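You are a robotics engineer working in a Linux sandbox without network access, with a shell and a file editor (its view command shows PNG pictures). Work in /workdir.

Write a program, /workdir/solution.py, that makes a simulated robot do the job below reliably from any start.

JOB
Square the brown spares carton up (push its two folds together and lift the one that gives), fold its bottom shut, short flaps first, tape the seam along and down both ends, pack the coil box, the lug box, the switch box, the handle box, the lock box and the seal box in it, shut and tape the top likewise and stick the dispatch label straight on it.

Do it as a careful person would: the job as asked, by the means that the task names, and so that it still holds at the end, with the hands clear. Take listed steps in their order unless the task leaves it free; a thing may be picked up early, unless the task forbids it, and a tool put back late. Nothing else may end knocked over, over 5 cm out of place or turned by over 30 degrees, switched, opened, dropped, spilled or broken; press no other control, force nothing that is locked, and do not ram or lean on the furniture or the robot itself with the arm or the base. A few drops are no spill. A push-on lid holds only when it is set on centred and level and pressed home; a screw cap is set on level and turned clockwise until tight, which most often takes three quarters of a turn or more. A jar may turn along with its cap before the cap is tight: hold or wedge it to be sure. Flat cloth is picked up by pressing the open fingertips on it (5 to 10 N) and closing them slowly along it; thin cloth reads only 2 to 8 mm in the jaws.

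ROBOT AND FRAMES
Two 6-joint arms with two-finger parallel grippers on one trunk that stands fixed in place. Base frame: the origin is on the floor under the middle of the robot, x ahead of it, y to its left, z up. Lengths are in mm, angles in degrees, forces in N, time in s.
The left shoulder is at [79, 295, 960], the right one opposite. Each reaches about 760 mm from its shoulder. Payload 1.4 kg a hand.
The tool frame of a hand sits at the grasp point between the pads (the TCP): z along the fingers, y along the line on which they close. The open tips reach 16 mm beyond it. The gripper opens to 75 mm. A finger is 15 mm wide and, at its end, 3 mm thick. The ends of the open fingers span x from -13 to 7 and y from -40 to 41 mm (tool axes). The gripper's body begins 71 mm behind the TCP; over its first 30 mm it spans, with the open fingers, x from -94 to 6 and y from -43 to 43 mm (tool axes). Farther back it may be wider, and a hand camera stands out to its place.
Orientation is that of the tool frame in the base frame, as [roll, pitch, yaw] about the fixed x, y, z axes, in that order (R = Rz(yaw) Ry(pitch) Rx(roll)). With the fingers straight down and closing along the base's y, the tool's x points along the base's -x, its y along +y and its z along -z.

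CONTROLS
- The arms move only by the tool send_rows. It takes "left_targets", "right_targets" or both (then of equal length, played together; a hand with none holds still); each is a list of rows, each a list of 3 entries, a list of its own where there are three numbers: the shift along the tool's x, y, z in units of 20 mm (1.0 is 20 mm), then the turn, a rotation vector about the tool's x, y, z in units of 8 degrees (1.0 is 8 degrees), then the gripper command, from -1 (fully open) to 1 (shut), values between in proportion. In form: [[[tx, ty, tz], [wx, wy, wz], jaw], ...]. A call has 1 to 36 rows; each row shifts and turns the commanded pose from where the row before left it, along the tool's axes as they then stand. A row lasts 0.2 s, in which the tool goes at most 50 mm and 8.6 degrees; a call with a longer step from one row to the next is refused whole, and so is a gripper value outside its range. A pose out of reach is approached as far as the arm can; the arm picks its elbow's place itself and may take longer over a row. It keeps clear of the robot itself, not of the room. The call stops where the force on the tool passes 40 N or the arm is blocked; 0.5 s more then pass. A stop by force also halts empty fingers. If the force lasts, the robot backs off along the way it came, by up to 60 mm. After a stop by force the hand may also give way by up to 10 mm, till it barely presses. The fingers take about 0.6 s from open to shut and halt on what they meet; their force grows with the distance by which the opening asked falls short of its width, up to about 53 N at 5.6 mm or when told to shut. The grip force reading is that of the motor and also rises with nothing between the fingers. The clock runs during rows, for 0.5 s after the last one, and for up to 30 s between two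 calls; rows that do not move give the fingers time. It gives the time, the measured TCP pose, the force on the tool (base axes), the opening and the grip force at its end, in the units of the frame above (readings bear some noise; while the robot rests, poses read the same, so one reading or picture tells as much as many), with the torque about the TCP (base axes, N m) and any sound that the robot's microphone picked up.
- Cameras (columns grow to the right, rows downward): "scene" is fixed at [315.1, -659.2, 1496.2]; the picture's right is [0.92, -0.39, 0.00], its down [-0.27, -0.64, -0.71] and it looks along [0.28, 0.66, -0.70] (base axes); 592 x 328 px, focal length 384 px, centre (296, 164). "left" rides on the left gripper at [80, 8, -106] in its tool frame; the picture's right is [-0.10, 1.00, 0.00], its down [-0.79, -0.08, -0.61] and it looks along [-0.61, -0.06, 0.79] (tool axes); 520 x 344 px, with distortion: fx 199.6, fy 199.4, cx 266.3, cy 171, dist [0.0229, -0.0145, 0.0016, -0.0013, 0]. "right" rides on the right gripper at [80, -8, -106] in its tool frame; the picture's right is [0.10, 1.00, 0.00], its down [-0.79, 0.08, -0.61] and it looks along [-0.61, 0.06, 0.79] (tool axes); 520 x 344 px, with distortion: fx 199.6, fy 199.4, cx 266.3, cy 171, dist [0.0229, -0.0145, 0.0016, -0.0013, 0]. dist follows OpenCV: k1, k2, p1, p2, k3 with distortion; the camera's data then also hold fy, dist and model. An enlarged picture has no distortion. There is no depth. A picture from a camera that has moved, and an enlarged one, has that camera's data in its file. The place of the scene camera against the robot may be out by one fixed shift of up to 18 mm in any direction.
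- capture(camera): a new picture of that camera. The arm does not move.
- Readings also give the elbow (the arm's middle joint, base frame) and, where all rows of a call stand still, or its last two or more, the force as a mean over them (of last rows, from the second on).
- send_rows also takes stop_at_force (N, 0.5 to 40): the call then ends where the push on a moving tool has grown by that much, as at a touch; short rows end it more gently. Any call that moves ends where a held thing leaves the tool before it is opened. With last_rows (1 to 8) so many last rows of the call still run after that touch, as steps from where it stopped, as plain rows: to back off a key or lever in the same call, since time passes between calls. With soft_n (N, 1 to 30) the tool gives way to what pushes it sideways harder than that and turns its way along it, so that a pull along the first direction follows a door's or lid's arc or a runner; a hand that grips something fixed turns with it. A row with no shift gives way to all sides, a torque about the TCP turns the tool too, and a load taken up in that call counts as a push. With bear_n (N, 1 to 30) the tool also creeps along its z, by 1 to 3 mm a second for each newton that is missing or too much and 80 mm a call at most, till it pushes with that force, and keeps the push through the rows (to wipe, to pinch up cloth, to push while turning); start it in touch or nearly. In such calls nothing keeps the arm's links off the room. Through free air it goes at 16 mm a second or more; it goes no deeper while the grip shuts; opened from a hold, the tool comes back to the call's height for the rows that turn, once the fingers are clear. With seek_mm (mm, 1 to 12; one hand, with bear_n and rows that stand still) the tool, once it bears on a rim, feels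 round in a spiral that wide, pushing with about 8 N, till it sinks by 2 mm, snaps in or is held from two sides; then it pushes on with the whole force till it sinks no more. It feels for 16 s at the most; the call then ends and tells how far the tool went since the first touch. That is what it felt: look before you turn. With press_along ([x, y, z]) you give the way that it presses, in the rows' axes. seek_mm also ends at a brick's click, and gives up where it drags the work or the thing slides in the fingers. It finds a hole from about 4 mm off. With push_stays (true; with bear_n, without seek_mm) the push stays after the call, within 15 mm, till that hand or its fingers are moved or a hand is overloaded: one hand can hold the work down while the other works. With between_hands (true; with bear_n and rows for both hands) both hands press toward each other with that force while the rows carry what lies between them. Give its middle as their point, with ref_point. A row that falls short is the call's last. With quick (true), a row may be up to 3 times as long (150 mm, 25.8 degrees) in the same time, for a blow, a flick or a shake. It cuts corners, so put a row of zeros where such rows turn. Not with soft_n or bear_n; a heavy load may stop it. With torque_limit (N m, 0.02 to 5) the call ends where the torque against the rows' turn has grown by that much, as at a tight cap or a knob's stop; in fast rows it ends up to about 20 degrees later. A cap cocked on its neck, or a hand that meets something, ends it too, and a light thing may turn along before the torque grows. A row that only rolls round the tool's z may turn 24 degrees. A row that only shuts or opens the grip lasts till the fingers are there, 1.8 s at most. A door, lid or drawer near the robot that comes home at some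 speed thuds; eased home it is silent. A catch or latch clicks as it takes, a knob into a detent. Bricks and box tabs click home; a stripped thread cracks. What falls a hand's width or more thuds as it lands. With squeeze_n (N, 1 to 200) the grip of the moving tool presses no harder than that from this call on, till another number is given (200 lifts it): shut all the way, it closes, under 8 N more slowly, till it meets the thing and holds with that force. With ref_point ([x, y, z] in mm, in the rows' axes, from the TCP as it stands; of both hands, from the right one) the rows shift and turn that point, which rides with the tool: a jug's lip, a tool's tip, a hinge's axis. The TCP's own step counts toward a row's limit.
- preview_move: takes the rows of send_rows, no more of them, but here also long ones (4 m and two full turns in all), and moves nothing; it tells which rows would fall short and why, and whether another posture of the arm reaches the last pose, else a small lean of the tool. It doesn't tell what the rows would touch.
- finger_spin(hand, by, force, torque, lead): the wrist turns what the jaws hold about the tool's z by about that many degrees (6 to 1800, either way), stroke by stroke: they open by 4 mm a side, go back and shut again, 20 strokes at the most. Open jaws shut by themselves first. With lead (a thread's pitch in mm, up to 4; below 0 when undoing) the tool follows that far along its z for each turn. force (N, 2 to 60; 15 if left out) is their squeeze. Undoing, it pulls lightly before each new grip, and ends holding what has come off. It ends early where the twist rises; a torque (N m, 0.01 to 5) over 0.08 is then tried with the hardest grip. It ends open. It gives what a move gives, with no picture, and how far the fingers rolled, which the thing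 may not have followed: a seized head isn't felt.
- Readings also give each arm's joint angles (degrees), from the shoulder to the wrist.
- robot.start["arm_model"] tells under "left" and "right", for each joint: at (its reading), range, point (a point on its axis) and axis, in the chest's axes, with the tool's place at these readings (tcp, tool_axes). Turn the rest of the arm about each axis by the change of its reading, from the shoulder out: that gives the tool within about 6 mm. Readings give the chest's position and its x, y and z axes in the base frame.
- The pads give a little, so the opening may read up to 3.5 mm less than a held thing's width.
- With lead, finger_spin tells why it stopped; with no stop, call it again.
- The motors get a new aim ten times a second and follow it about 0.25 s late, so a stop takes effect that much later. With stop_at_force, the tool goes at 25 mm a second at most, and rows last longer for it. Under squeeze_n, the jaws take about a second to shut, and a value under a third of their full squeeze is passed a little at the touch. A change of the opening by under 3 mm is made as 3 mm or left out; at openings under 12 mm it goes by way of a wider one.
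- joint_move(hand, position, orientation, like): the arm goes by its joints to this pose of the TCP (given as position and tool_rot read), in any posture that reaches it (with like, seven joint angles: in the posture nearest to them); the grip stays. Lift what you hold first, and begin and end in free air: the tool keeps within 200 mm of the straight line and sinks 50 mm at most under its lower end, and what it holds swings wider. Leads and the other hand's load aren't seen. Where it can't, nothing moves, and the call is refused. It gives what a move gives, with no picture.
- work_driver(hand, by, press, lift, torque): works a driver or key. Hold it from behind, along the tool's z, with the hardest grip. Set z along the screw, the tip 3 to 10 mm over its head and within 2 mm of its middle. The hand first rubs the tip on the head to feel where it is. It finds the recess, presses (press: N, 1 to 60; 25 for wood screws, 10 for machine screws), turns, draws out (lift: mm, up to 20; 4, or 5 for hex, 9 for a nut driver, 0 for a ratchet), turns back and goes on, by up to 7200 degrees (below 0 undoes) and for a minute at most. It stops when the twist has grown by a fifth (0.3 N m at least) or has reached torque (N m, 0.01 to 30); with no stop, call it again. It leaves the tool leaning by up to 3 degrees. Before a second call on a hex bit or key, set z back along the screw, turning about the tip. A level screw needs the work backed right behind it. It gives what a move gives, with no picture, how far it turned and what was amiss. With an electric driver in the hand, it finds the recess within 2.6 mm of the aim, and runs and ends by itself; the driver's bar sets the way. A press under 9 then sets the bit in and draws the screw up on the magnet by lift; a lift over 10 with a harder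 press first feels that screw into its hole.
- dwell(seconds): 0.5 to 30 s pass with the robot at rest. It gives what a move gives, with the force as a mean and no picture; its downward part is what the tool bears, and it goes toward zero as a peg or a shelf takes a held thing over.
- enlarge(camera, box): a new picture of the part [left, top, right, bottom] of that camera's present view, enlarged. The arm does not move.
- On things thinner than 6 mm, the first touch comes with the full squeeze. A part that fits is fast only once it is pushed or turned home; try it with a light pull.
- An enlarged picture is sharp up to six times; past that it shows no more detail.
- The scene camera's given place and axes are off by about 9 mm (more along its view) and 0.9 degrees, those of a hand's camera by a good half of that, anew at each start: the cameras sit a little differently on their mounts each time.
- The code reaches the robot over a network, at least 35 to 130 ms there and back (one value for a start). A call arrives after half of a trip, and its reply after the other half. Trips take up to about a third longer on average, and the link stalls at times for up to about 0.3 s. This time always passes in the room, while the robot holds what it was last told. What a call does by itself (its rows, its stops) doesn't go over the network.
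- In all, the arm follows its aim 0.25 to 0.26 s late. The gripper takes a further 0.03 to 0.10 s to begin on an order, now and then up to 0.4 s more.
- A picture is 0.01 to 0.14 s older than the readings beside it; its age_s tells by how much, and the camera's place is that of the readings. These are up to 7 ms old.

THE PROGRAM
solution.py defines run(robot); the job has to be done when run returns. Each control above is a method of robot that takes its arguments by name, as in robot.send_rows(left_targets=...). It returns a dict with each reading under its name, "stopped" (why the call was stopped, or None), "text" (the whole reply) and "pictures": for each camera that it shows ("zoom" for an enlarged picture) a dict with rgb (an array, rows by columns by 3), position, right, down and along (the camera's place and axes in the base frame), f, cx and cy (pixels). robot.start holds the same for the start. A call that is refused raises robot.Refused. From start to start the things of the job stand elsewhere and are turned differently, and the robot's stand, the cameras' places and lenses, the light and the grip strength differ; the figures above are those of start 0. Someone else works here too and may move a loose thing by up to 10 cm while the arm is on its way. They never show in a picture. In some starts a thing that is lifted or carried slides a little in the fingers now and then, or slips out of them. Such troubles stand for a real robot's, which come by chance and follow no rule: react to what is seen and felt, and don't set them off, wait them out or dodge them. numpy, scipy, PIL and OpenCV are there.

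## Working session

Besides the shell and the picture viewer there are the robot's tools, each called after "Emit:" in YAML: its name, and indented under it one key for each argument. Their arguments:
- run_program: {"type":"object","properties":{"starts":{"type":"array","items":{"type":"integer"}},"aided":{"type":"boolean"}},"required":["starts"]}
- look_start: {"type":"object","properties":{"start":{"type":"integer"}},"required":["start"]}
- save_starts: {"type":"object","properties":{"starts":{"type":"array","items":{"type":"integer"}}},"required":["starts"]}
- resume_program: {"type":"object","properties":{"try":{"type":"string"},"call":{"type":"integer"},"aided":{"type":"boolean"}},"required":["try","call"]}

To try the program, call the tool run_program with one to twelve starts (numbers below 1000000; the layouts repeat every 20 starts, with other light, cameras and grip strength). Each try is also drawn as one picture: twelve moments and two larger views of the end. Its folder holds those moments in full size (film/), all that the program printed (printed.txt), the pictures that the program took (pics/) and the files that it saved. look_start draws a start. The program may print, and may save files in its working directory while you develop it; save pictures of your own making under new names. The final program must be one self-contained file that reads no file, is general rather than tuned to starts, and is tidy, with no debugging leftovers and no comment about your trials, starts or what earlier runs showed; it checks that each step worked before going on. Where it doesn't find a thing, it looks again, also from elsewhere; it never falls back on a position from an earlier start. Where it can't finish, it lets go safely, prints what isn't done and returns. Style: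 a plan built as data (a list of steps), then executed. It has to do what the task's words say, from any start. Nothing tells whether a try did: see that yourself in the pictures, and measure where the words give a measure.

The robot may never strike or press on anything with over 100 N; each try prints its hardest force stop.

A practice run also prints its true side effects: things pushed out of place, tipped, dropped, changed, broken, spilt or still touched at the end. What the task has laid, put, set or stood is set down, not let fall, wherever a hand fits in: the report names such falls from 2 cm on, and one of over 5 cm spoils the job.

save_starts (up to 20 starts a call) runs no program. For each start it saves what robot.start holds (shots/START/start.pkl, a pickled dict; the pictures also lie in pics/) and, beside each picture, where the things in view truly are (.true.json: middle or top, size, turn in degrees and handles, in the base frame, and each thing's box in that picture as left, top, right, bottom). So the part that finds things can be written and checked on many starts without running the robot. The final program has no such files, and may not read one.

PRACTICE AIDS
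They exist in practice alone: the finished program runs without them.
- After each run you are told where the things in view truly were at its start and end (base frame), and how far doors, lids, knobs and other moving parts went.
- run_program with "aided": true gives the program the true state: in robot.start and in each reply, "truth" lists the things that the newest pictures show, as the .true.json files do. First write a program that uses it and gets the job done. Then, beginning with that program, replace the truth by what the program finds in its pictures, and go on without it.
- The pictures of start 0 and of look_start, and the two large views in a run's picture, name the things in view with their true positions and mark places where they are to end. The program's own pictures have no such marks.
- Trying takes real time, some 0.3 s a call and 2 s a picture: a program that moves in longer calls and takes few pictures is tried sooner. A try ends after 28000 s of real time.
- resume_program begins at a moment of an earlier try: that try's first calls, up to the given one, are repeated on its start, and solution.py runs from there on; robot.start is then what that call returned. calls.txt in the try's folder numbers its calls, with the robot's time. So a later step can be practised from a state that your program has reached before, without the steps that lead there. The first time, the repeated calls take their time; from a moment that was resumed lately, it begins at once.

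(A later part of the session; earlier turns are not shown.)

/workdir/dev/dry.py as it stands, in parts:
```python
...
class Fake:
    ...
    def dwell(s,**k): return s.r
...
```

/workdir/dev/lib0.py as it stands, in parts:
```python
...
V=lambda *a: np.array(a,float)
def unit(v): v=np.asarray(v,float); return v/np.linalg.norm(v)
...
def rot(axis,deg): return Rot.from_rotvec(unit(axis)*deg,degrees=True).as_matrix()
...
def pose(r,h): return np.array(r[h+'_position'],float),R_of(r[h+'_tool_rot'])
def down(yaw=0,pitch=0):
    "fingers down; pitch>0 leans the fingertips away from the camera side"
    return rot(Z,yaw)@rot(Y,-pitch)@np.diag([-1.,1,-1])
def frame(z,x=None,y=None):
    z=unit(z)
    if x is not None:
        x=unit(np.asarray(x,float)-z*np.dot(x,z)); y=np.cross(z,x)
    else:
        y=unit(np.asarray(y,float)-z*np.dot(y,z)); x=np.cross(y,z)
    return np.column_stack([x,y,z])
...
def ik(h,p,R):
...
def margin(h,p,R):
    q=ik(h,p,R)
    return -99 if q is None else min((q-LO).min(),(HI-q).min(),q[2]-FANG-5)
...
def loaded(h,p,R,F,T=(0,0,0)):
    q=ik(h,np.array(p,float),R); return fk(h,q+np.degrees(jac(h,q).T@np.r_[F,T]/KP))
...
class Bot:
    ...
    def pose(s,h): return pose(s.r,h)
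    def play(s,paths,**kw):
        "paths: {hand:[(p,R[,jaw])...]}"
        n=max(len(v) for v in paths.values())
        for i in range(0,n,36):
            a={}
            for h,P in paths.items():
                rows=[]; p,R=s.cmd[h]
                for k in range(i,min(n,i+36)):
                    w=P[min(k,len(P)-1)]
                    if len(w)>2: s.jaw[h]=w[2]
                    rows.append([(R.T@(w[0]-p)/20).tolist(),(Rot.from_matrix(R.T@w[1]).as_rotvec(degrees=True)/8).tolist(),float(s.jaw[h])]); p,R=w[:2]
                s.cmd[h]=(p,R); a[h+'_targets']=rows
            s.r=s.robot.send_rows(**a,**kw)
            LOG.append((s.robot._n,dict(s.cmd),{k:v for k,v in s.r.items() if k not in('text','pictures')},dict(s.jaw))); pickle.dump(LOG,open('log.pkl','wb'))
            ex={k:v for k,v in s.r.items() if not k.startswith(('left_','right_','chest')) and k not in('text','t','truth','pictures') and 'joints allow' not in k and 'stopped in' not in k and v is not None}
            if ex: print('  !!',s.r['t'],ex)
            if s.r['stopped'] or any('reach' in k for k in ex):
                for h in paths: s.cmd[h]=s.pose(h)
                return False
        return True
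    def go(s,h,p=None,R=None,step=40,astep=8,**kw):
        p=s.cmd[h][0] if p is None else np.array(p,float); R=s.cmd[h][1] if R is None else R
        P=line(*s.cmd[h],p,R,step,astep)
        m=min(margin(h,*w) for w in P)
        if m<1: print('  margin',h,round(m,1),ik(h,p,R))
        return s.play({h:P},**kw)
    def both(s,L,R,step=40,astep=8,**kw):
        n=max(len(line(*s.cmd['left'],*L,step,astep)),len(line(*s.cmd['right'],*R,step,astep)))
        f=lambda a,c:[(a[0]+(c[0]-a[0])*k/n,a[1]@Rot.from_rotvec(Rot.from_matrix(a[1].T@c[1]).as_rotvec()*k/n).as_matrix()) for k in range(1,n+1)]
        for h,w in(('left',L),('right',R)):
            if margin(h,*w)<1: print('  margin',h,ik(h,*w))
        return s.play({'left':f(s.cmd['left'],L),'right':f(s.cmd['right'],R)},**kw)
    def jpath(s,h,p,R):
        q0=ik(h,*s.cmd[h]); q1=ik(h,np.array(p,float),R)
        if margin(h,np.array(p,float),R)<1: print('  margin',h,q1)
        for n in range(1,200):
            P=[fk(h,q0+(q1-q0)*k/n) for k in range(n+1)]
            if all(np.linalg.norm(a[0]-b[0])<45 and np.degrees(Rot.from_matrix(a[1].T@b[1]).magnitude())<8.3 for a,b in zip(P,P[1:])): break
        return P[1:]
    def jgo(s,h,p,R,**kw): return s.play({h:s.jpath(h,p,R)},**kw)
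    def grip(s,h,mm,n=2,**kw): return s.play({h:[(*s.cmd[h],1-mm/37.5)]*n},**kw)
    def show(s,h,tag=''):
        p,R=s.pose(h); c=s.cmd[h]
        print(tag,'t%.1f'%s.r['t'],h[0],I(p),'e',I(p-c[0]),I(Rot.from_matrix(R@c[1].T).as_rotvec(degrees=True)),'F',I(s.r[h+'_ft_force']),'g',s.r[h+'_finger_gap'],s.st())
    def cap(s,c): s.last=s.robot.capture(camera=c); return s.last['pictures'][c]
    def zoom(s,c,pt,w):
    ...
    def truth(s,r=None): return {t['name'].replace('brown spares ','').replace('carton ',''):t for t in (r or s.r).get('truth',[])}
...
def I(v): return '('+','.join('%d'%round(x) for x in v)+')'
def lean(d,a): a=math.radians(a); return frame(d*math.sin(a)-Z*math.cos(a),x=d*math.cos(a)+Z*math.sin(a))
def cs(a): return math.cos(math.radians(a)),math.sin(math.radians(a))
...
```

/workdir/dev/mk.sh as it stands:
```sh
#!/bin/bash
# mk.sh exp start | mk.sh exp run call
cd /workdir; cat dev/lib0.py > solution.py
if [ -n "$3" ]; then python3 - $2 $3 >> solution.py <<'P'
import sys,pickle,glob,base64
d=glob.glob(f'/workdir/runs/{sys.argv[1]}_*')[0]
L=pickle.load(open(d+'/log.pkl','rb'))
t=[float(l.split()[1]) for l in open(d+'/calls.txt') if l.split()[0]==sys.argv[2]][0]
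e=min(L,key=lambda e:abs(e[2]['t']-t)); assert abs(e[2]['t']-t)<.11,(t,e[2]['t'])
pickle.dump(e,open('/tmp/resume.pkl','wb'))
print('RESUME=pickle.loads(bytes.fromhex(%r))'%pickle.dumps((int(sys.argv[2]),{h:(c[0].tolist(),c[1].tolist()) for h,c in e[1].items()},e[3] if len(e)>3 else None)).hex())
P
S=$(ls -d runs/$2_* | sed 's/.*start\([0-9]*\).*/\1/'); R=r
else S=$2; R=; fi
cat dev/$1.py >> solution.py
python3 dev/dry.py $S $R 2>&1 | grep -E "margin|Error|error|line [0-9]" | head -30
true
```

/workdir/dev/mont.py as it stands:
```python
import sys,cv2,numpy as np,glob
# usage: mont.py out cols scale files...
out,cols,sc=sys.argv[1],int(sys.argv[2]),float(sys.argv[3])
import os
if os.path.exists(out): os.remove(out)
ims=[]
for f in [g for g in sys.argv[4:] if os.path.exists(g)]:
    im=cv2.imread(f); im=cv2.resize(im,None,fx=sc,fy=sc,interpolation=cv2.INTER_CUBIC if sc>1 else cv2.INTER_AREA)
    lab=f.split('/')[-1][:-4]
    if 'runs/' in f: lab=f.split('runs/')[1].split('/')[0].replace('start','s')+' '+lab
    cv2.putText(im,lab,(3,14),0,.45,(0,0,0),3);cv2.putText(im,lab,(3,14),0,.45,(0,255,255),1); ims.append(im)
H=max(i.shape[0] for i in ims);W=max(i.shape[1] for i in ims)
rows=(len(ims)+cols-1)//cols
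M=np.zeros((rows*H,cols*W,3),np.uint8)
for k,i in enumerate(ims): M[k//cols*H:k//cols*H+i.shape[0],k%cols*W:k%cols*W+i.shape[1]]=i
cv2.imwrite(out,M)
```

View /workdir/pics/m.png

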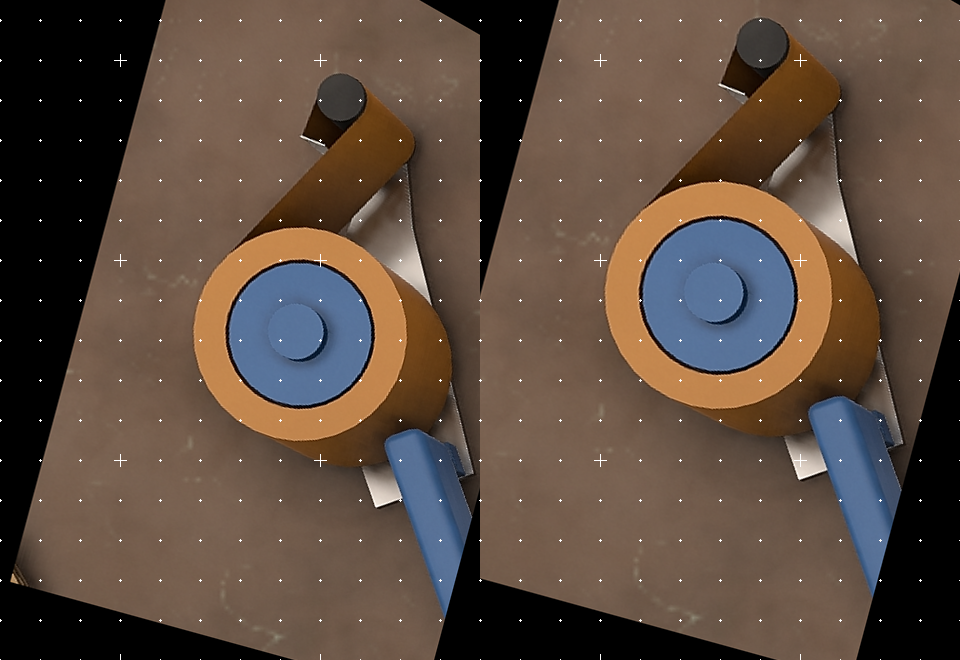

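```bash
cd /workdir; cat >> dev/lib0.py <<'E'
GRIP=V(-108,-27,-3); GR=down(0,38); ROLLER=V(104,-60,0)
def gunpose(roller,d,lean_):
    "hand pose for the roller centre at `roller`, running along d, handle leaning forward by lean_"
    c,s=cs(lean_); gx=-(Z*c+d*s); gy=-(d*c-Z*s); G=np.column_stack([gx,gy,np.cross(gx,gy)])
    return roller+G@(GRIP-ROLLER),G@GR
def gunload(roller,d,lean_,F,W=4.):
    p,R=gunpose(roller,d,lean_); com=p+R@GR.T@(V(0,-15,0)-GRIP)
    return loaded('right',p,R,F+W*Z,np.cross((roller-p)/1000,F)+np.cross((com-p)/1000,W*Z))
def rollerat(b): p,R=b.pose('right'); return p+R@GR.T@(ROLLER-GRIP)
def takegun(b,c,yaw):
    G=rot(Z,yaw); o=np.array(c,float)+G@V(37.5,9.5,0); p=o+G@GRIP; R=G@GR
    b.jaw['right']=-1
    b.jgo('right',p+90*Z,R); b.go('right',p,step=20); b.grip('right',0,4,squeeze_n=200); b.show('right'); b.cap('right')
    b.go('right',p+130*Z,step=15); b.r=b.robot.dwell(seconds=1); b.show('right'); print(b.r['right_ft_force'],b.r['right_torque']); b.cap('right')
E
cat > dev/e4.py <<'E'
def run(robot):
    b=Bot(robot)
    takegun(b,(464,-546,769),10)
    b.jgo('right',*gunload(V(430,-330,800),Y,20,0*Z)); b.show('right'); b.cap('right'); print(rollerat(b))
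    RL=lean(-Y,25); b.jgo('left',V(430,-10,830),RL); b.go('left',*loaded('left',V(430,-10,768),RL,-10*Z),step=15); b.show('left'); b.cap('left')
    def to(y,z,l,F): b.go('right',*gunload(V(430,y,z),Y,l,V(*F)),step=10,astep=4); b.show('right',I(rollerat(b)))
    to(-330,765,20,(0,0,0)); to(-330,765,20,(0,0,-8)); b.cap('right')
    for y in(-300,-260,-220,-180): to(y,765,20,(0,0,-8))
    b.cap('right'); b.zoom('left',V(430,-230,790),300)
    to(-180,765,20,(0,0,0)); to(-160,800,20,(0,0,0)); to(-150,820,20,(0,0,0));b.zoom('right',rollerat(b),300)
    for l in (0,-20,-40,-60): to(-150,820,l,(0,0,0)); b.zoom('right',rollerat(b),300)
    to(-150,870,-60,(0,0,0)); b.zoom('right',rollerat(b),400); b.cap('scene'); print(b.truth(b.last).keys())
E
dev/mk.sh e4 7
```

```text
  margin right [  9.2 -22.8 144.1  -0.3 -20.8 169.2]
  margin left [ -28.4   39.5   95.1   32.9  -21.8 -120.8]
  margin left -2.8 [ -28.4   50.7   99.3   26.5  -16.4 -120.8]
  margin right -51.2 [  9.2 -18.2 150.2 -10.9 -20.8 169.2]
  margin right -52.0 [  9.2 -16.3 152.6  -1.6 -18.3 170. ]
  margin right -57.2 [ 16.7 -14.4 150.8  -0.1 -23.9 175.2]
  margin right -61.6 [  26.   -10.3  146.9    2.5  -30.4 -177.9]
  margin right -58.1 [  34.    -5.1  141.7    6.   -35.7 -170.9]
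  margin right -51.5 [  40.7    0.8  135.1   10.4  -39.7 -164.3]
  margin right -47.1 [  40.7   -1.1  133.2    4.8  -45.1 -165.1]
  margin right -46.5 [  43.6   -1.5  124.3   16.5  -47.  -161.9]
  margin right -43.4 [  45.    -1.3  119.1   22.7  -47.9 -160.4]
  margin right -43.9 [  28.6  -17.4  133.7    8.9  -23.4 -161.7]
  margin right -43.7 [   6.2  -23.2  145.5   -4.     7.6 -160.2]
  margin right -41.6 [ -14.4  -12.1  154.1  -23.    37.2 -155.1]
  margin right -35.9 [ -26.8   16.7  157.2  -54.8   58.8 -142.7]
  margin right -24.7 [ -26.8    0.8  154.3  -36.2   58.8 -142.7]
```

Emit:
run_program:
  starts: [7]
  aided: true

```text
start 7: the program ran to its end; ended at 31 s after 43 calls; force stops 0; side effects: spares gun is still touched; picture: runs/013_start7/film.png
truly, at the start (base frame, mm): brown spares carton middle [430.0, -90.0, 742.0], turned -90.0 degrees; coil box middle [488.0, 293.0, 759.0], turned -1.0 degrees; brown spares carton inside top [385.0, -90.0, 818.0], turned -90.0 degrees; lug box middle [342.0, 326.0, 757.0], turned 164.0 degrees; switch box middle [434.0, 60.0, 755.0], turned 12.0 degrees; handle box middle [275.0, 266.0, 754.0], turned -1.0 degrees; lock box middle [288.0, 160.0, 753.0], turned 34.0 degrees; seal box middle [414.0, 139.0, 752.0], turned 17.0 degrees; dispatch label middle [590.0, 130.0, 815.0], turned -90.0 degrees; brown spares carton front bottom flap middle [341.0, -90.0, 742.0], turned to 0.0 degrees (shut 90.0, open 0.0); brown spares carton left bottom flap middle [345.0, -55.0, 748.0], turned to 0.0 degrees (shut 90.0, open 0.0); brown spares carton back bottom flap middle [341.0, -240.0, 751.0], turned to 0.0 degrees (shut 90.0, open 0.0); brown spares carton left wall middle [430.0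, -55.0, 748.0], turned to 2.0 degrees (shut 90.0, open 0.0); brown spares carton back wall middle [430.0, -240.0, 751.0], turned to 178.0 degrees (shut 90.0, open 0.0); brown spares carton left top flap middle [515.0, -55.0, 748.0], turned to 0.0 degrees (shut 90.0, open 0.0); brown spares carton front top flap middle [519.0, -90.0, 742.0], turned to 0.0 degrees (shut 90.0, open 0.0)
truly, at the end (base frame, mm): brown spares carton inside top [385.0, -90.0, 818.0], turned -90.0 degrees; lug box middle [342.0, 326.0, 757.0], turned 164.0 degrees; switch box middle [434.0, 60.0, 755.0], turned 12.0 degrees; handle box middle [275.0, 266.0, 754.0], turned -1.0 degrees; lock box middle [288.0, 160.0, 753.0], turned 34.0 degrees; seal box middle [414.0, 139.0, 752.0], turned 17.0 degrees; dispatch label middle [590.0, 130.0, 815.0], turned -90.0 degrees; brown spares carton left wall middle [430.0, -55.0, 748.0], turned to 2.0 degrees (shut 90.0, open 0.0); blue tape gun middle [457.0, -377.0, 936.0], turned -84.0 degrees; brown spares carton left bottom flap middle [345.0, -55.0, 748.0], turned to 0.0 degrees (shut 90.0, open 0.0); brown spares carton left top flap middle [515.0, -55.0, 748.0], turned to 0.0 degrees (shut 90.0, open 0.0); brown spares carton front bottom flap middle [341.0, -90.0, 742.0], turned to 0.0 degrees (shut 90.0, open 0.0); brown spares carton front top flap middle [519.0, -90.0, 742.0], turned to 0.0 degrees (shut 90.0, open 0.0); brown spares carton back wall middle [430.0, -240.0, 751.0], turned to 178.0 degrees (shut 90.0, open 0.0); label feeder middle [616.0, 130.0, 777.0], turned -90.0 degrees; brown spares carton back top flap middle [519.0, -240.0, 751.0], turned to 0.0 degrees (shut 90.0, open 0.0)
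truly, parts that move: brown spares carton front bottom flap turns from 90 (shut) to 0 (open) degrees: 0 at the start, 0 to 0 on the way, 0 at the end; brown spares carton left bottom flap turns from 90 (shut) to 0 (open) degrees: 0 at the start, 0 to 0 on the way, 0 at the end; brown spares carton back bottom flap turns from 90 (shut) to 0 (open) degrees: 0 at the start, 0 to 0 on the way, 0 at the end; brown spares carton left wall turns from 90 (shut) to 0 (open) degrees: 2 at the start, 2 to 2 on the way, 2 at the end; brown spares carton back wall turns from 90 (shut) to 0 (open) degrees: 178 at the start, 178 to 178 on the way, 178 at the end; brown spares carton left top flap turns from 90 (shut) to 0 (open) degrees: 0 at the start, 0 to 0 on the way, 0 at the end; brown spares carton front top flap turns from 90 (shut) to 0 (open) degrees: 0 at the start, 0 to 0 on the way, 0 at the end; brown spares carton back top flap turns from 90 (shut) to 0 (open) degrees: 0 at the start, 0 to 0 on the way, 0 at the end
35,-459,809) t25.0 r (447,-314,967) e (0,0,0) (0,0,0) F (1,1,-4) g 21.9 lw=2
  margin right -61.0 [  43.6   -1.5  124.3   16.5  -47.  -161.9]
  !! 25.7 {'right hand out of reach, approached as far as the arm can': 'row 1 (row 1: joint 6 at its end (1 is at the shoulder); short by 10.0 mm and 2.0 degrees)'}
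(435,-459,809) t25.7 r (447,-314,967) e (0,0,0) (0,0,0) F (0,1,-4) g 21.9 lw=2
  margin right -60.3 [  45.    -1.3  119.1   22.7  -47.9 -160.4]
  !! 26.5 {'right hand out of reach, approached as far as the arm can': 'row 1 (row 1: joint 6 at its end (1 is at the shoulder); short by 8.0 mm and 2.0 degrees)'}
(435,-458,810) t26.5 r (447,-314,967) e (0,0,0) (0,0,0) F (-1,0,-4) g 21.9 lw=2
  margin right -61.7 [  28.6  -17.4  133.7    8.9  -23.4 -161.7]
  !! 27.4 {'right hand out of reach, approached as far as the arm can': 'row 1 (row 1: joint 6 at its end (1 is at the shoulder); short by 10.0 mm and 4.0 degrees)'}
(436,-457,810) t27.4 r (447,-313,969) e (0,0,0) (0,0,0) F (0,-1,-4) g 21.9 lw=2
  margin right -60.0 [   6.2  -23.2  145.5   -4.     7.6 -160.2]
  !! 28.2 {'right hand out of reach, approached as far as the arm can': 'row 1 (row 1: joint 6 at its end (1 is at the shoulder); short by 4.0 mm and 4.0 degrees)'}
(436,-457,809) t28.2 r (447,-314,969) e (0,0,0) (0,0,0) F (0,1,-4) g 21.9 lw=2
  margin right -60.4 [ -14.4  -12.1  154.1  -23.    37.2 -155.1]
  !! 29.1 {'right hand out of reach, approached as far as the arm can': 'row 1 (row 1: joint 6 at its end (1 is at the shoulder); short by 1.0 mm and 4.0 degrees)'}
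(437,-456,808) t29.1 r (447,-314,969) e (0,0,0) (0,0,0) F (0,0,-4) g 21.9 lw=2
  margin right -60.9 [ -26.8   16.7  157.2  -54.8   58.8 -142.7]
  !! 29.9 {'right hand out of reach, approached as far as the arm can': 'row 1 (row 1: joint 6 at its end (1 is at the shoulder); short by 1.0 mm and 3.0 degrees)'}
(437,-456,807) t29.9 r (447,-316,969) e (0,0,0) (0,0,0) F (1,0,-4) g 21.9 lw=2
  margin right -61.0 [ -26.8    0.8  154.3  -36.2   58.8 -142.7]
  !! 30.8 {'right hand out of reach, approached as far as the arm can': 'row 1 (row 1: joint 6 at its end (1 is at the shoulder); short by 1.0 mm and 3.0 degrees)'}
(436,-455,805) t30.8 r (446,-318,970) e (0,0,0) (0,0,0) F (-1,0,-5) g 21.9 lw=2
dict_keys(['inside', 'lug box', 'switch box', 'handle box', 'lock box', 'seal box', 'dispatch label', 'left wall', 'blue tape gun', 'left bottom flap', 'left top flap', 'front bottom flap', 'front top flap', 'back wall', 'label feeder', 'back top flap'])
```

```bash
cd /workdir; head -4 runs/013_start7/printed.txt | cut -c1-150; python3 - <<'E'
exec(open('/workdir/dev/lib0.py').read())
for yaw in(10,40):
  G=rot(Z,yaw); o=V(464,-546,769)+G@V(37.5,9.5,0); p=o+G@GRIP
  for pit in(0,20,40): print(yaw,pit,ik('right',p,G@down(180,-pit)))
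for name,GR in(('cam back',down(0,45)),('cam fwd',down(180,-35))):
  for a in range(0,360,30):
    d=rot(Z,a)@X
    print(name,a,[int(min(margin('right',*gunpose(V(450,-150,z+dz)+d*s,d,l)) for s,dz,l in((-125,-40,0),(-110,12,10),(110,12,45),(125,-40,50),(125,-40,0)))) for z in(844,919)],end='; ')
  print()
E
python3 dev/mont.py pics/m.png 3 1 runs/013_start7/pics/00[4-9]_right.png runs/013_start7/pics/04*scene.png
```

```text
 t6.5 r (399,-576,768) e (2,-1,2) (0,0,0) F (0,1,-1) g 21.9 lw=2 c(430,-90,742) -90 0
 t10.4 r (383,-569,874) e (-14,6,-22) (2,5,-1) F (0,0,-4) g 21.9 lw=2 c(430,-90,742) -90 0
[0.2, -0.2, -4.0] [-0.16, 0.33, 0.01]
  margin right [  9.2 -22.8 144.1  -0.3 -20.8 169.2]
10 0 [-43.9  43.6  95.3  41.2   0.  126.1]
10 20 [-50.5  40.3 109.5  20.1  17.3 121. ]
10 40 [-56.4  44.1 117.9  -0.5  36.1 119.7]
40 0 [-45.5  55.4  72.7  51.9   0.   94.5]
40 20 [-52.1  58.1  73.6  49.1  20.   87.7]
40 40 [-57.3  65.8  68.8  51.5  39.6  80.5]
cam back 0 [-99, -99]; cam back 30 [-99, -99]; cam back 60 [-99, -99]; cam back 90 [-99, -99]; cam back 120 [-57, -57]; cam back 150 [-39, -39]; cam back 180 [-99, -99]; cam back 210 [-99, -99]; cam back 240 [-99, -99]; cam back 270 [-99, -99]; cam back 300 [-99, -99]; cam back 330 [-99, -99]; 
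cam fwd 0 [-99, -99]; cam fwd 30 [-99, -99]; cam fwd 60 [-99, -99]; cam fwd 90 [-99, -99]; cam fwd 120 [25, 25]; cam fwd 150 [28, -99]; cam fwd 180 [-99, -99]; cam fwd 210 [-99, -99]; cam fwd 240 [-99, -99]; cam fwd 270 [-99, -99]; cam fwd 300 [-99, -99]; cam fwd 330 [-99, -99]; 
```

View /workdir/pics/m.png

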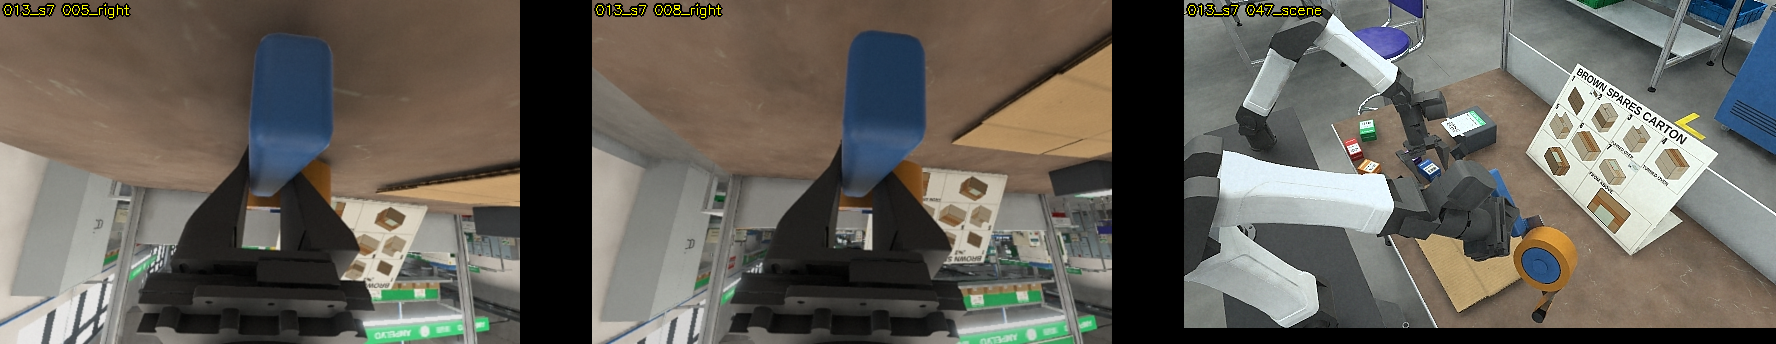

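```bash
cd /workdir; python3 - <<'E'
s=open('dev/lib0.py').read()
s=s[:s.index('def takegun')].replace("GR=down(0,38)","GR=down(180,-35)").replace("V(0,-15,0)-GRIP","V(-18,-15,0)-GRIP")+'''def takegun(b,c,yaw):
    G=rot(Z,yaw); o=np.array(c,float)+G@V(37.5,9.5,0); p=o+G@GRIP; R=G@down(0,10)
    b.jaw['right']=-1
    b.jgo('right',p+90*Z,R); b.go('right',p,step=20); b.grip('right',0,4,squeeze_n=200)
    G=rot(Z,32); p=o+G@GRIP-V(20,0,0); b.go('right',*loaded('right',p+4*Z,G@down(0,10),4*Z,G@V(0,-.36,0)),step=15); b.go('right',p,G@down(0,10),step=10); b.grip('right',75,3); p=b.pose('right')[0]; b.go('right',p+90*Z)
    p[2]=766; b.jgo('right',p+90*Z,G@GR); b.go('right',p,step=20); b.grip('right',0,4); b.show('right'); b.cap('right')
    b.go('right',p+150*Z,step=15); b.cap('right')
'''
s=s.replace("if ex: print('  !!',s.r['t'],ex)","if ex: print('  !!',s.r['t'],str(list(ex.values()))[:110])")
open('dev/lib0.py','w').write(s)
s=open('dev/e4.py').read().replace("RL=lean(-Y,25)","RL=lean(unit(V(.3,-1,0)),25)").replace("; print(b.truth(b.last).keys())","").replace("(0,-20,-40,-60)","(0,-15,-30,-45)").replace("870,-60","870,-45").replace("-150,820,","-170,830,").replace("-160,800","-175,800")
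open('dev/e4.py','w').write(s)
E
dev/mk.sh e4 7
```

```text
  margin left [ -31.1   33.7  105.8   21.4  -16.5 -140.6]
  margin left -22.6 [ -31.1   45.9  110.    16.3  -12.5 -140.6]
```

```bash
cd /workdir; sed -i 's/RL=lean(unit(V(.3,-1,0)),25)/RL=down(-80,20)/; s/b.zoom(.left.,V(430,-230,790),300)/b.zoom("scene",V(430,-230,790),400)/; s/b.zoom(.right.,rollerat(b),\([34]\)00)/b.zoom("scene",rollerat(b)-30*Y,\100)/g' dev/e4.py; dev/mk.sh e4 7
```

```text
(no output)
```

Emit:
run_program:
  starts: [7]
  aided: true

```text
start 7: the program ran to its end; ended at 56 s after 42 calls; force stops 0; side effects: spares left is still touched; spares left bottom is still touched; spares gun is still touched; picture: runs/014_start7/film.png
truly, at the start (base frame, mm): brown spares carton middle [430.0, -90.0, 742.0], turned -90.0 degrees; coil box middle [488.0, 293.0, 759.0], turned -1.0 degrees; brown spares carton inside top [385.0, -90.0, 818.0], turned -90.0 degrees; lug box middle [342.0, 326.0, 757.0], turned 164.0 degrees; switch box middle [434.0, 60.0, 755.0], turned 12.0 degrees; handle box middle [275.0, 266.0, 754.0], turned -1.0 degrees; lock box middle [288.0, 160.0, 753.0], turned 34.0 degrees; seal box middle [414.0, 139.0, 752.0], turned 17.0 degrees; dispatch label middle [590.0, 130.0, 815.0], turned -90.0 degrees; brown spares carton front bottom flap middle [341.0, -90.0, 742.0], turned to 0.0 degrees (shut 90.0, open 0.0); brown spares carton left bottom flap middle [345.0, -55.0, 748.0], turned to 0.0 degrees (shut 90.0, open 0.0); brown spares carton back bottom flap middle [341.0, -240.0, 751.0], turned to 0.0 degrees (shut 90.0, open 0.0); brown spares carton left wall middle [430.0, -55.0, 748.0], turned to 2.0 degrees (shut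 90.0, open 0.0); brown spares carton back wall middle [430.0, -240.0, 751.0], turned to 178.0 degrees (shut 90.0, open 0.0); brown spares carton left top flap middle [515.0, -55.0, 748.0], turned to 0.0 degrees (shut 90.0, open 0.0); brown spares carton front top flap middle [519.0, -90.0, 742.0], turned to 0.0 degrees (shut 90.0, open 0.0)
truly, at the end (base frame, mm): brown spares carton middle [430.0, -90.0, 742.0], turned -90.0 degrees; brown spares carton inside top [386.0, -90.0, 818.0], turned -90.0 degrees; lug box middle [342.0, 326.0, 757.0], turned 164.0 degrees; switch box middle [434.0, 60.0, 755.0], turned 12.0 degrees; handle box middle [275.0, 266.0, 754.0], turned -1.0 degrees; lock box middle [288.0, 160.0, 753.0], turned 34.0 degrees; seal box middle [414.0, 139.0, 752.0], turned 17.0 degrees; dispatch label middle [590.0, 130.0, 815.0], turned -90.0 degrees; brown spares carton left wall middle [431.0, -55.0, 748.0], turned to 2.0 degrees (shut 90.0, open 0.0); brown spares carton left bottom flap middle [346.0, -55.0, 748.0], turned to 0.1 degrees (shut 90.0, open 0.0); blue tape gun middle [427.0, -288.0, 936.0], turned 87.0 degrees; brown spares carton left top flap middle [516.0, -55.0, 748.0], turned to 0.0 degrees (shut 90.0, open 0.0); brown spares carton front bottom flap middle [342.0, -90.0, 742.0], turned to 0.0 degrees (shut 90.0, open 0.0); brown spares carton front top flap middle [519.0, -91.0, 742.0], turned to 0.0 degrees (shut 90.0, open 0.0); label feeder middle [616.0, 130.0, 777.0], turned -90.0 degrees; brown spares carton back wall middle [430.0, -240.0, 751.0], turned to 178.0 degrees (shut 90.0, open 0.0)
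truly, parts that move: brown spares carton front bottom flap turns from 90 (shut) to 0 (open) degrees: 0 at the start, 0 to 0 on the way, 0 at the end; brown spares carton left bottom flap turns from 90 (shut) to 0 (open) degrees: 0 at the start, 0 to 0.1 on the way, 0.1 at the end; brown spares carton back bottom flap turns from 90 (shut) to 0 (open) degrees: 0 at the start, 0 to 0 on the way, 0 at the end; brown spares carton left wall turns from 90 (shut) to 0 (open) degrees: 2 at the start, 2 to 2 on the way, 2 at the end; brown spares carton back wall turns from 90 (shut) to 0 (open) degrees: 178 at the start, 178 to 178 on the way, 178 at the end; brown spares carton left top flap turns from 90 (shut) to 0 (open) degrees: 0 at the start, 0 to 0 on the way, 0 at the end; brown spares carton front top flap turns from 90 (shut) to 0 (open) degrees: 0 at the start, 0 to 0 on the way, 0 at the end; brown spares carton back top flap turns from 90 (shut) to 0 (open) degrees: 0 at the start, 0 to 0 on the way, 0 at the end
 t20.8 r (404,-612,769) e (1,-2,3) (0,0,0) F (-1,-2,2) g 21.9 lw=2 c(430,-90,742) -90 0
 t29.0 r (432,-289,1009) e (-12,2,-27) (1,6,1) F (1,0,-3) g 21.9 rw=2 c(430,-90,742) -90 0
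[ 427.8 -329.1  798.4]
 t33.8 l (414,6,764) e (8,-5,30) (-1,-2,0) F (-2,1,10) g 74.8 lw=2 c(430,-90,742) -90 0
(428,-328,764) t35.2 r (432,-288,975) e (-13,3,-26) (1,6,1) F (0,0,-4) g 21.9 lw=2 c(430,-90,742) -90 0
(424,-329,760) t37.0 r (430,-289,971) e (12,-2,19) (0,-4,0) F (-2,0,1) g 21.9 lw=2 c(430,-90,742) -90 0
(421,-308,761) t38.2 r (429,-263,970) e (9,-5,17) (-1,-3,-1) F (0,-1,4) g 21.9 lw=2 c(430,-90,742) -90 0
(421,-272,761) t39.5 r (430,-224,970) e (9,-6,15) (-2,-3,-1) F (0,-2,4) g 21.9 lw=2 c(430,-90,742) -90 0
(421,-234,762) t40.9 r (429,-185,971) e (6,-7,15) (-2,-3,-1) F (-1,-2,4) g 21.9 lw=2 c(430,-90,742) -90 0
(420,-196,762) t42.4 r (429,-146,971) e (5,-8,14) (-2,-2,-1) F (-2,-2,4) g 21.9 lw=2 c(430,-90,742) -90 0
(428,-186,766) t44.1 r (432,-142,976) e (-9,-2,-19) (-1,4,1) F (0,0,-4) g 21.9 lw=2 c(430,-90,742) -90 0
(430,-177,797) t45.5 r (434,-135,1007) e (-6,0,-23) (0,4,1) F (1,1,-4) g 21.9 lw=2 c(430,-90,742) -90 0
(428,-168,827) t46.8 r (432,-128,1038) e (-7,3,-22) (0,4,1) F (-1,0,-5) g 21.9 lw=2 c(430,-90,742) -90 0
(428,-170,829) t49.1 r (433,-202,1041) e (-12,-2,-28) (-2,6,1) F (-1,1,-5) g 21.9 lw=2 c(430,-90,742) -90 0
(428,-168,831) t51.0 r (433,-255,1027) e (-13,-1,-27) (-1,6,0) F (-1,0,-5) g 21.9 lw=2 c(430,-90,742) -90 0
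(425,-170,830) t52.8 r (429,-304,997) e (-14,-2,-24) (-1,5,-1) F (0,1,-4) g 21.9 lw=2 c(430,-90,742) -90 0
(428,-169,831) t54.7 r (431,-342,958) e (-7,-2,-17) (-1,4,-2) F (0,-1,-4) g 21.9 lw=2 c(430,-90,742) -90 0
(427,-151,868) t56.3 r (431,-325,994) e (-7,-5,-22) (-1,4,-1) F (0,0,-5) g 21.9 lw=2 c(430,-90,742) -90 0
```

```bash
cd /workdir; python3 dev/mont.py pics/m.png 3 .9 runs/014_start7/pics/*zoom.png runs/014_start7/pics/01[5-7]_right.png
```

```text
(no output)
```

View /workdir/pics/m.png

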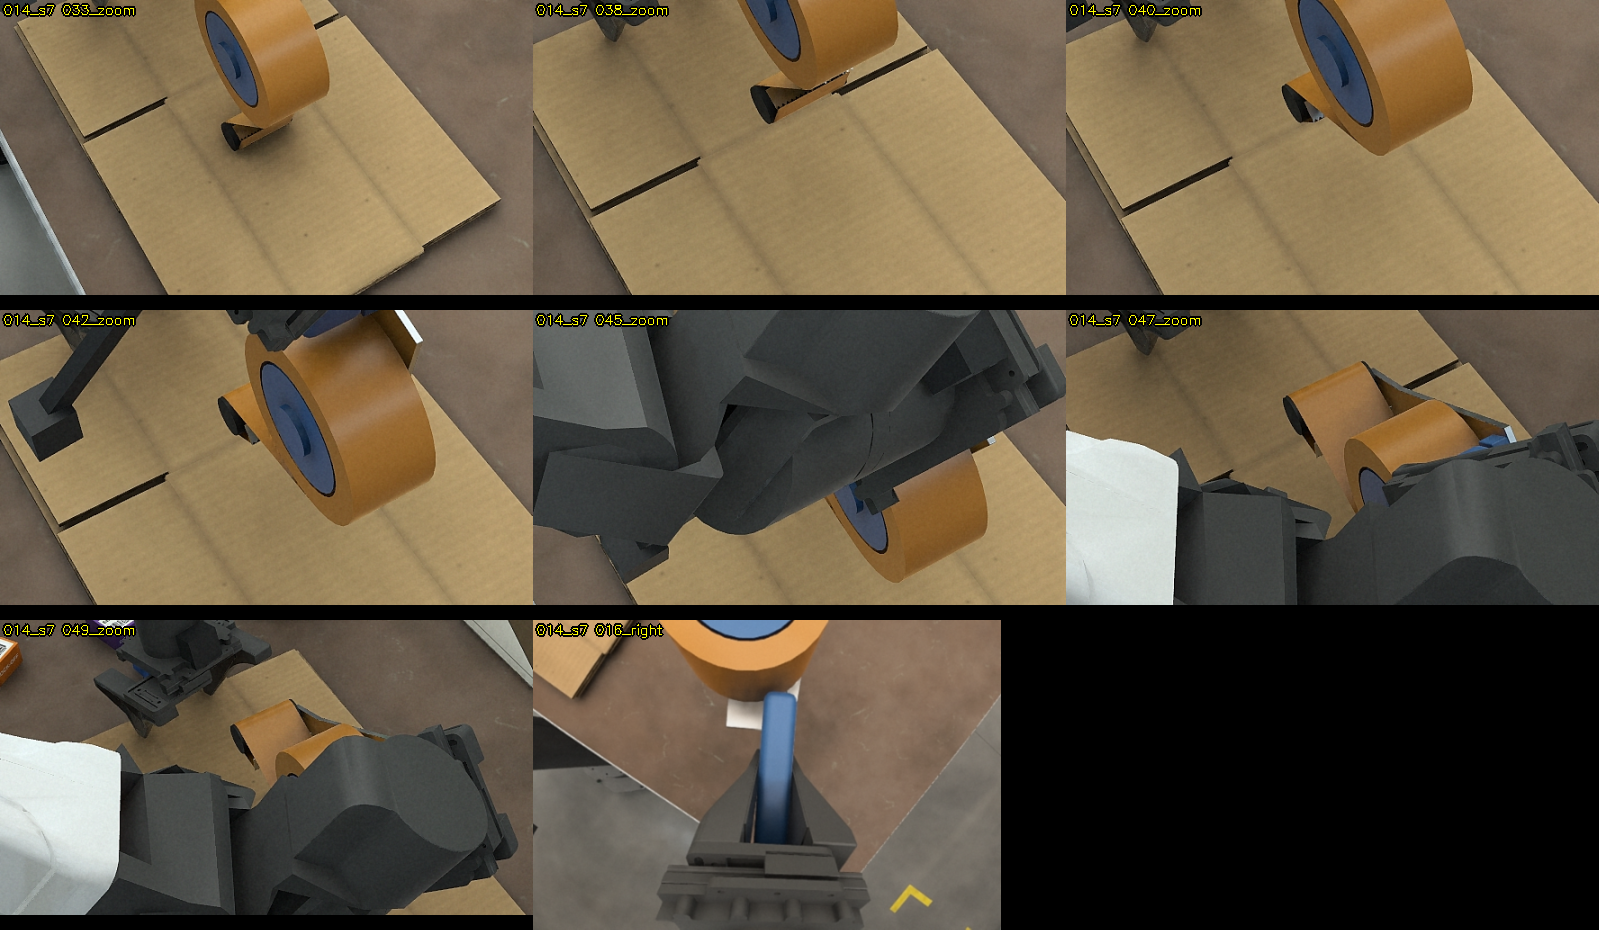

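```bash
cd /workdir; cat > dev/e5.py <<'E'
def run(robot):
    b=Bot(robot)
    c=V(429,-77,740); yaw=-92
    u=rot(Z,yaw)@X; v=rot(Z,yaw)@Y
    P=lambda a,bb,z: c+a*u+bb*v+z*Z
    def snap(): b.zoom('scene',P(0,0,80),700)
    b.go('left',b.cmd['left'][0]+V(0,30,60)); b.jaw['left']=0; b.jgo('left',V(330,220,960),down(-50,30)); b.cap('left')
    def at(th): return P(85+150*cs(th)[0],0,21+150*cs(th)[1])
    RR=down(60,0); b.jaw['right']=1
    b.go('right',at(77)+30*Z+30*u,RR); b.go('right',at(77)+30*Z); b.go('right',*loaded('right',at(77),RR,-5*Z-1*u),step=12); b.show('right')
    for th in (90,110,130,148,130,110,92):
        b.go('right',*loaded('right',at(th),RR,-5*Z-1*u),step=10); b.show('right',th)
    b.go('right',at(92)+40*Z,RR,step=15); b.show('right'); b.jgo('right',V(350,-330,950),down(30,20)); b.cap('right'); b.cap('scene')
    T=b.truth(b.last); c=V(*T['carton']['centre'][:2],740); yaw=T['carton']['yaw']; u=rot(Z,yaw)@X; v=rot(Z,yaw)@Y
    z=unit(v*.7+u*.7); R=frame(z,y=Z); g=P(-70,-100,153)
    b.jgo('left',g-70*z,R); b.cap('left'); b.go('left',g,step=20); b.grip('left',0,3,squeeze_n=25); b.show('left')
    o=P(0,126,0)
    for a in (15,30,45,60,75,90):
        M=rot(u,-a); b.go('left',o+M@(g-o)-v*a/90*200+Z*12,M@R,step=15,astep=4); b.show('left')
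    snap(); b.go('left',b.cmd['left'][0]-20*Z,step=5); b.show('left'); b.grip('left',40,3); b.show('left'); snap(); b.cap('right')
    b.grip('left',40,1)
E
tail -4 runs/012_start7/calls.txt; dev/mk.sh e5 012 59
```

```text
59 110.1 s capture
60 110.2 s enlarge
61 110.2 s capture
62 120.8 s dwell
  margin left [ -64.1   56.5  169.7 -136.2   17.1   90. ]
  margin left -41.0 [ -59.3   46.3  156.2 -112.5   12.3   90. ]
  margin left -15.3 [-55.7   6.1 154.9 -60.3   7.6  77.8]
```

```bash
cd /workdir; python3 - <<'E'
s=open('dev/e5.py').read()
s=s[:s.index("    z=unit(v*.7")]+'''    def hands(o,phi,F,out=0):
        r=[]
        for h,n in(('left',u),('right',-u)):
            c_,s_=cs(phi); d=v*s_-Z*c_; R=frame(n*.62+d*.78,x=-(v*c_+Z*s_))
            r.append(loaded(h,o-n*(114+out)-R[:,2]*15,R,n*F))
        return r
    o=P(-25,0,77); b.jaw={'left':1,'right':1}
    L,R=hands(o+20*Z,55,0,40); b.play({'left':b.jpath('left',*L),'right':b.jpath('right',*R)})
    b.both(*hands(o,55,0,10),15); b.both(*hands(o,55,4),8); b.show('left'); b.show('right')
    for phi,z in((55,100),(35,150),(15,160),(-5,160),(-20,150)):
        b.both(*hands(P(-25,0,z+15),phi,4),15,4); b.show('right')
    snap(); b.both(*hands(P(-25,0,149),-20,4),5); b.show('right'); b.both(*hands(P(-25,0,149),-20,0,30),8); b.show('right'); snap(); b.cap('right')
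    b.grip('left',0,1)
'''
open('dev/e5.py','w').write(s)
E
dev/mk.sh e5 012 59
```

```text
(no output)
```

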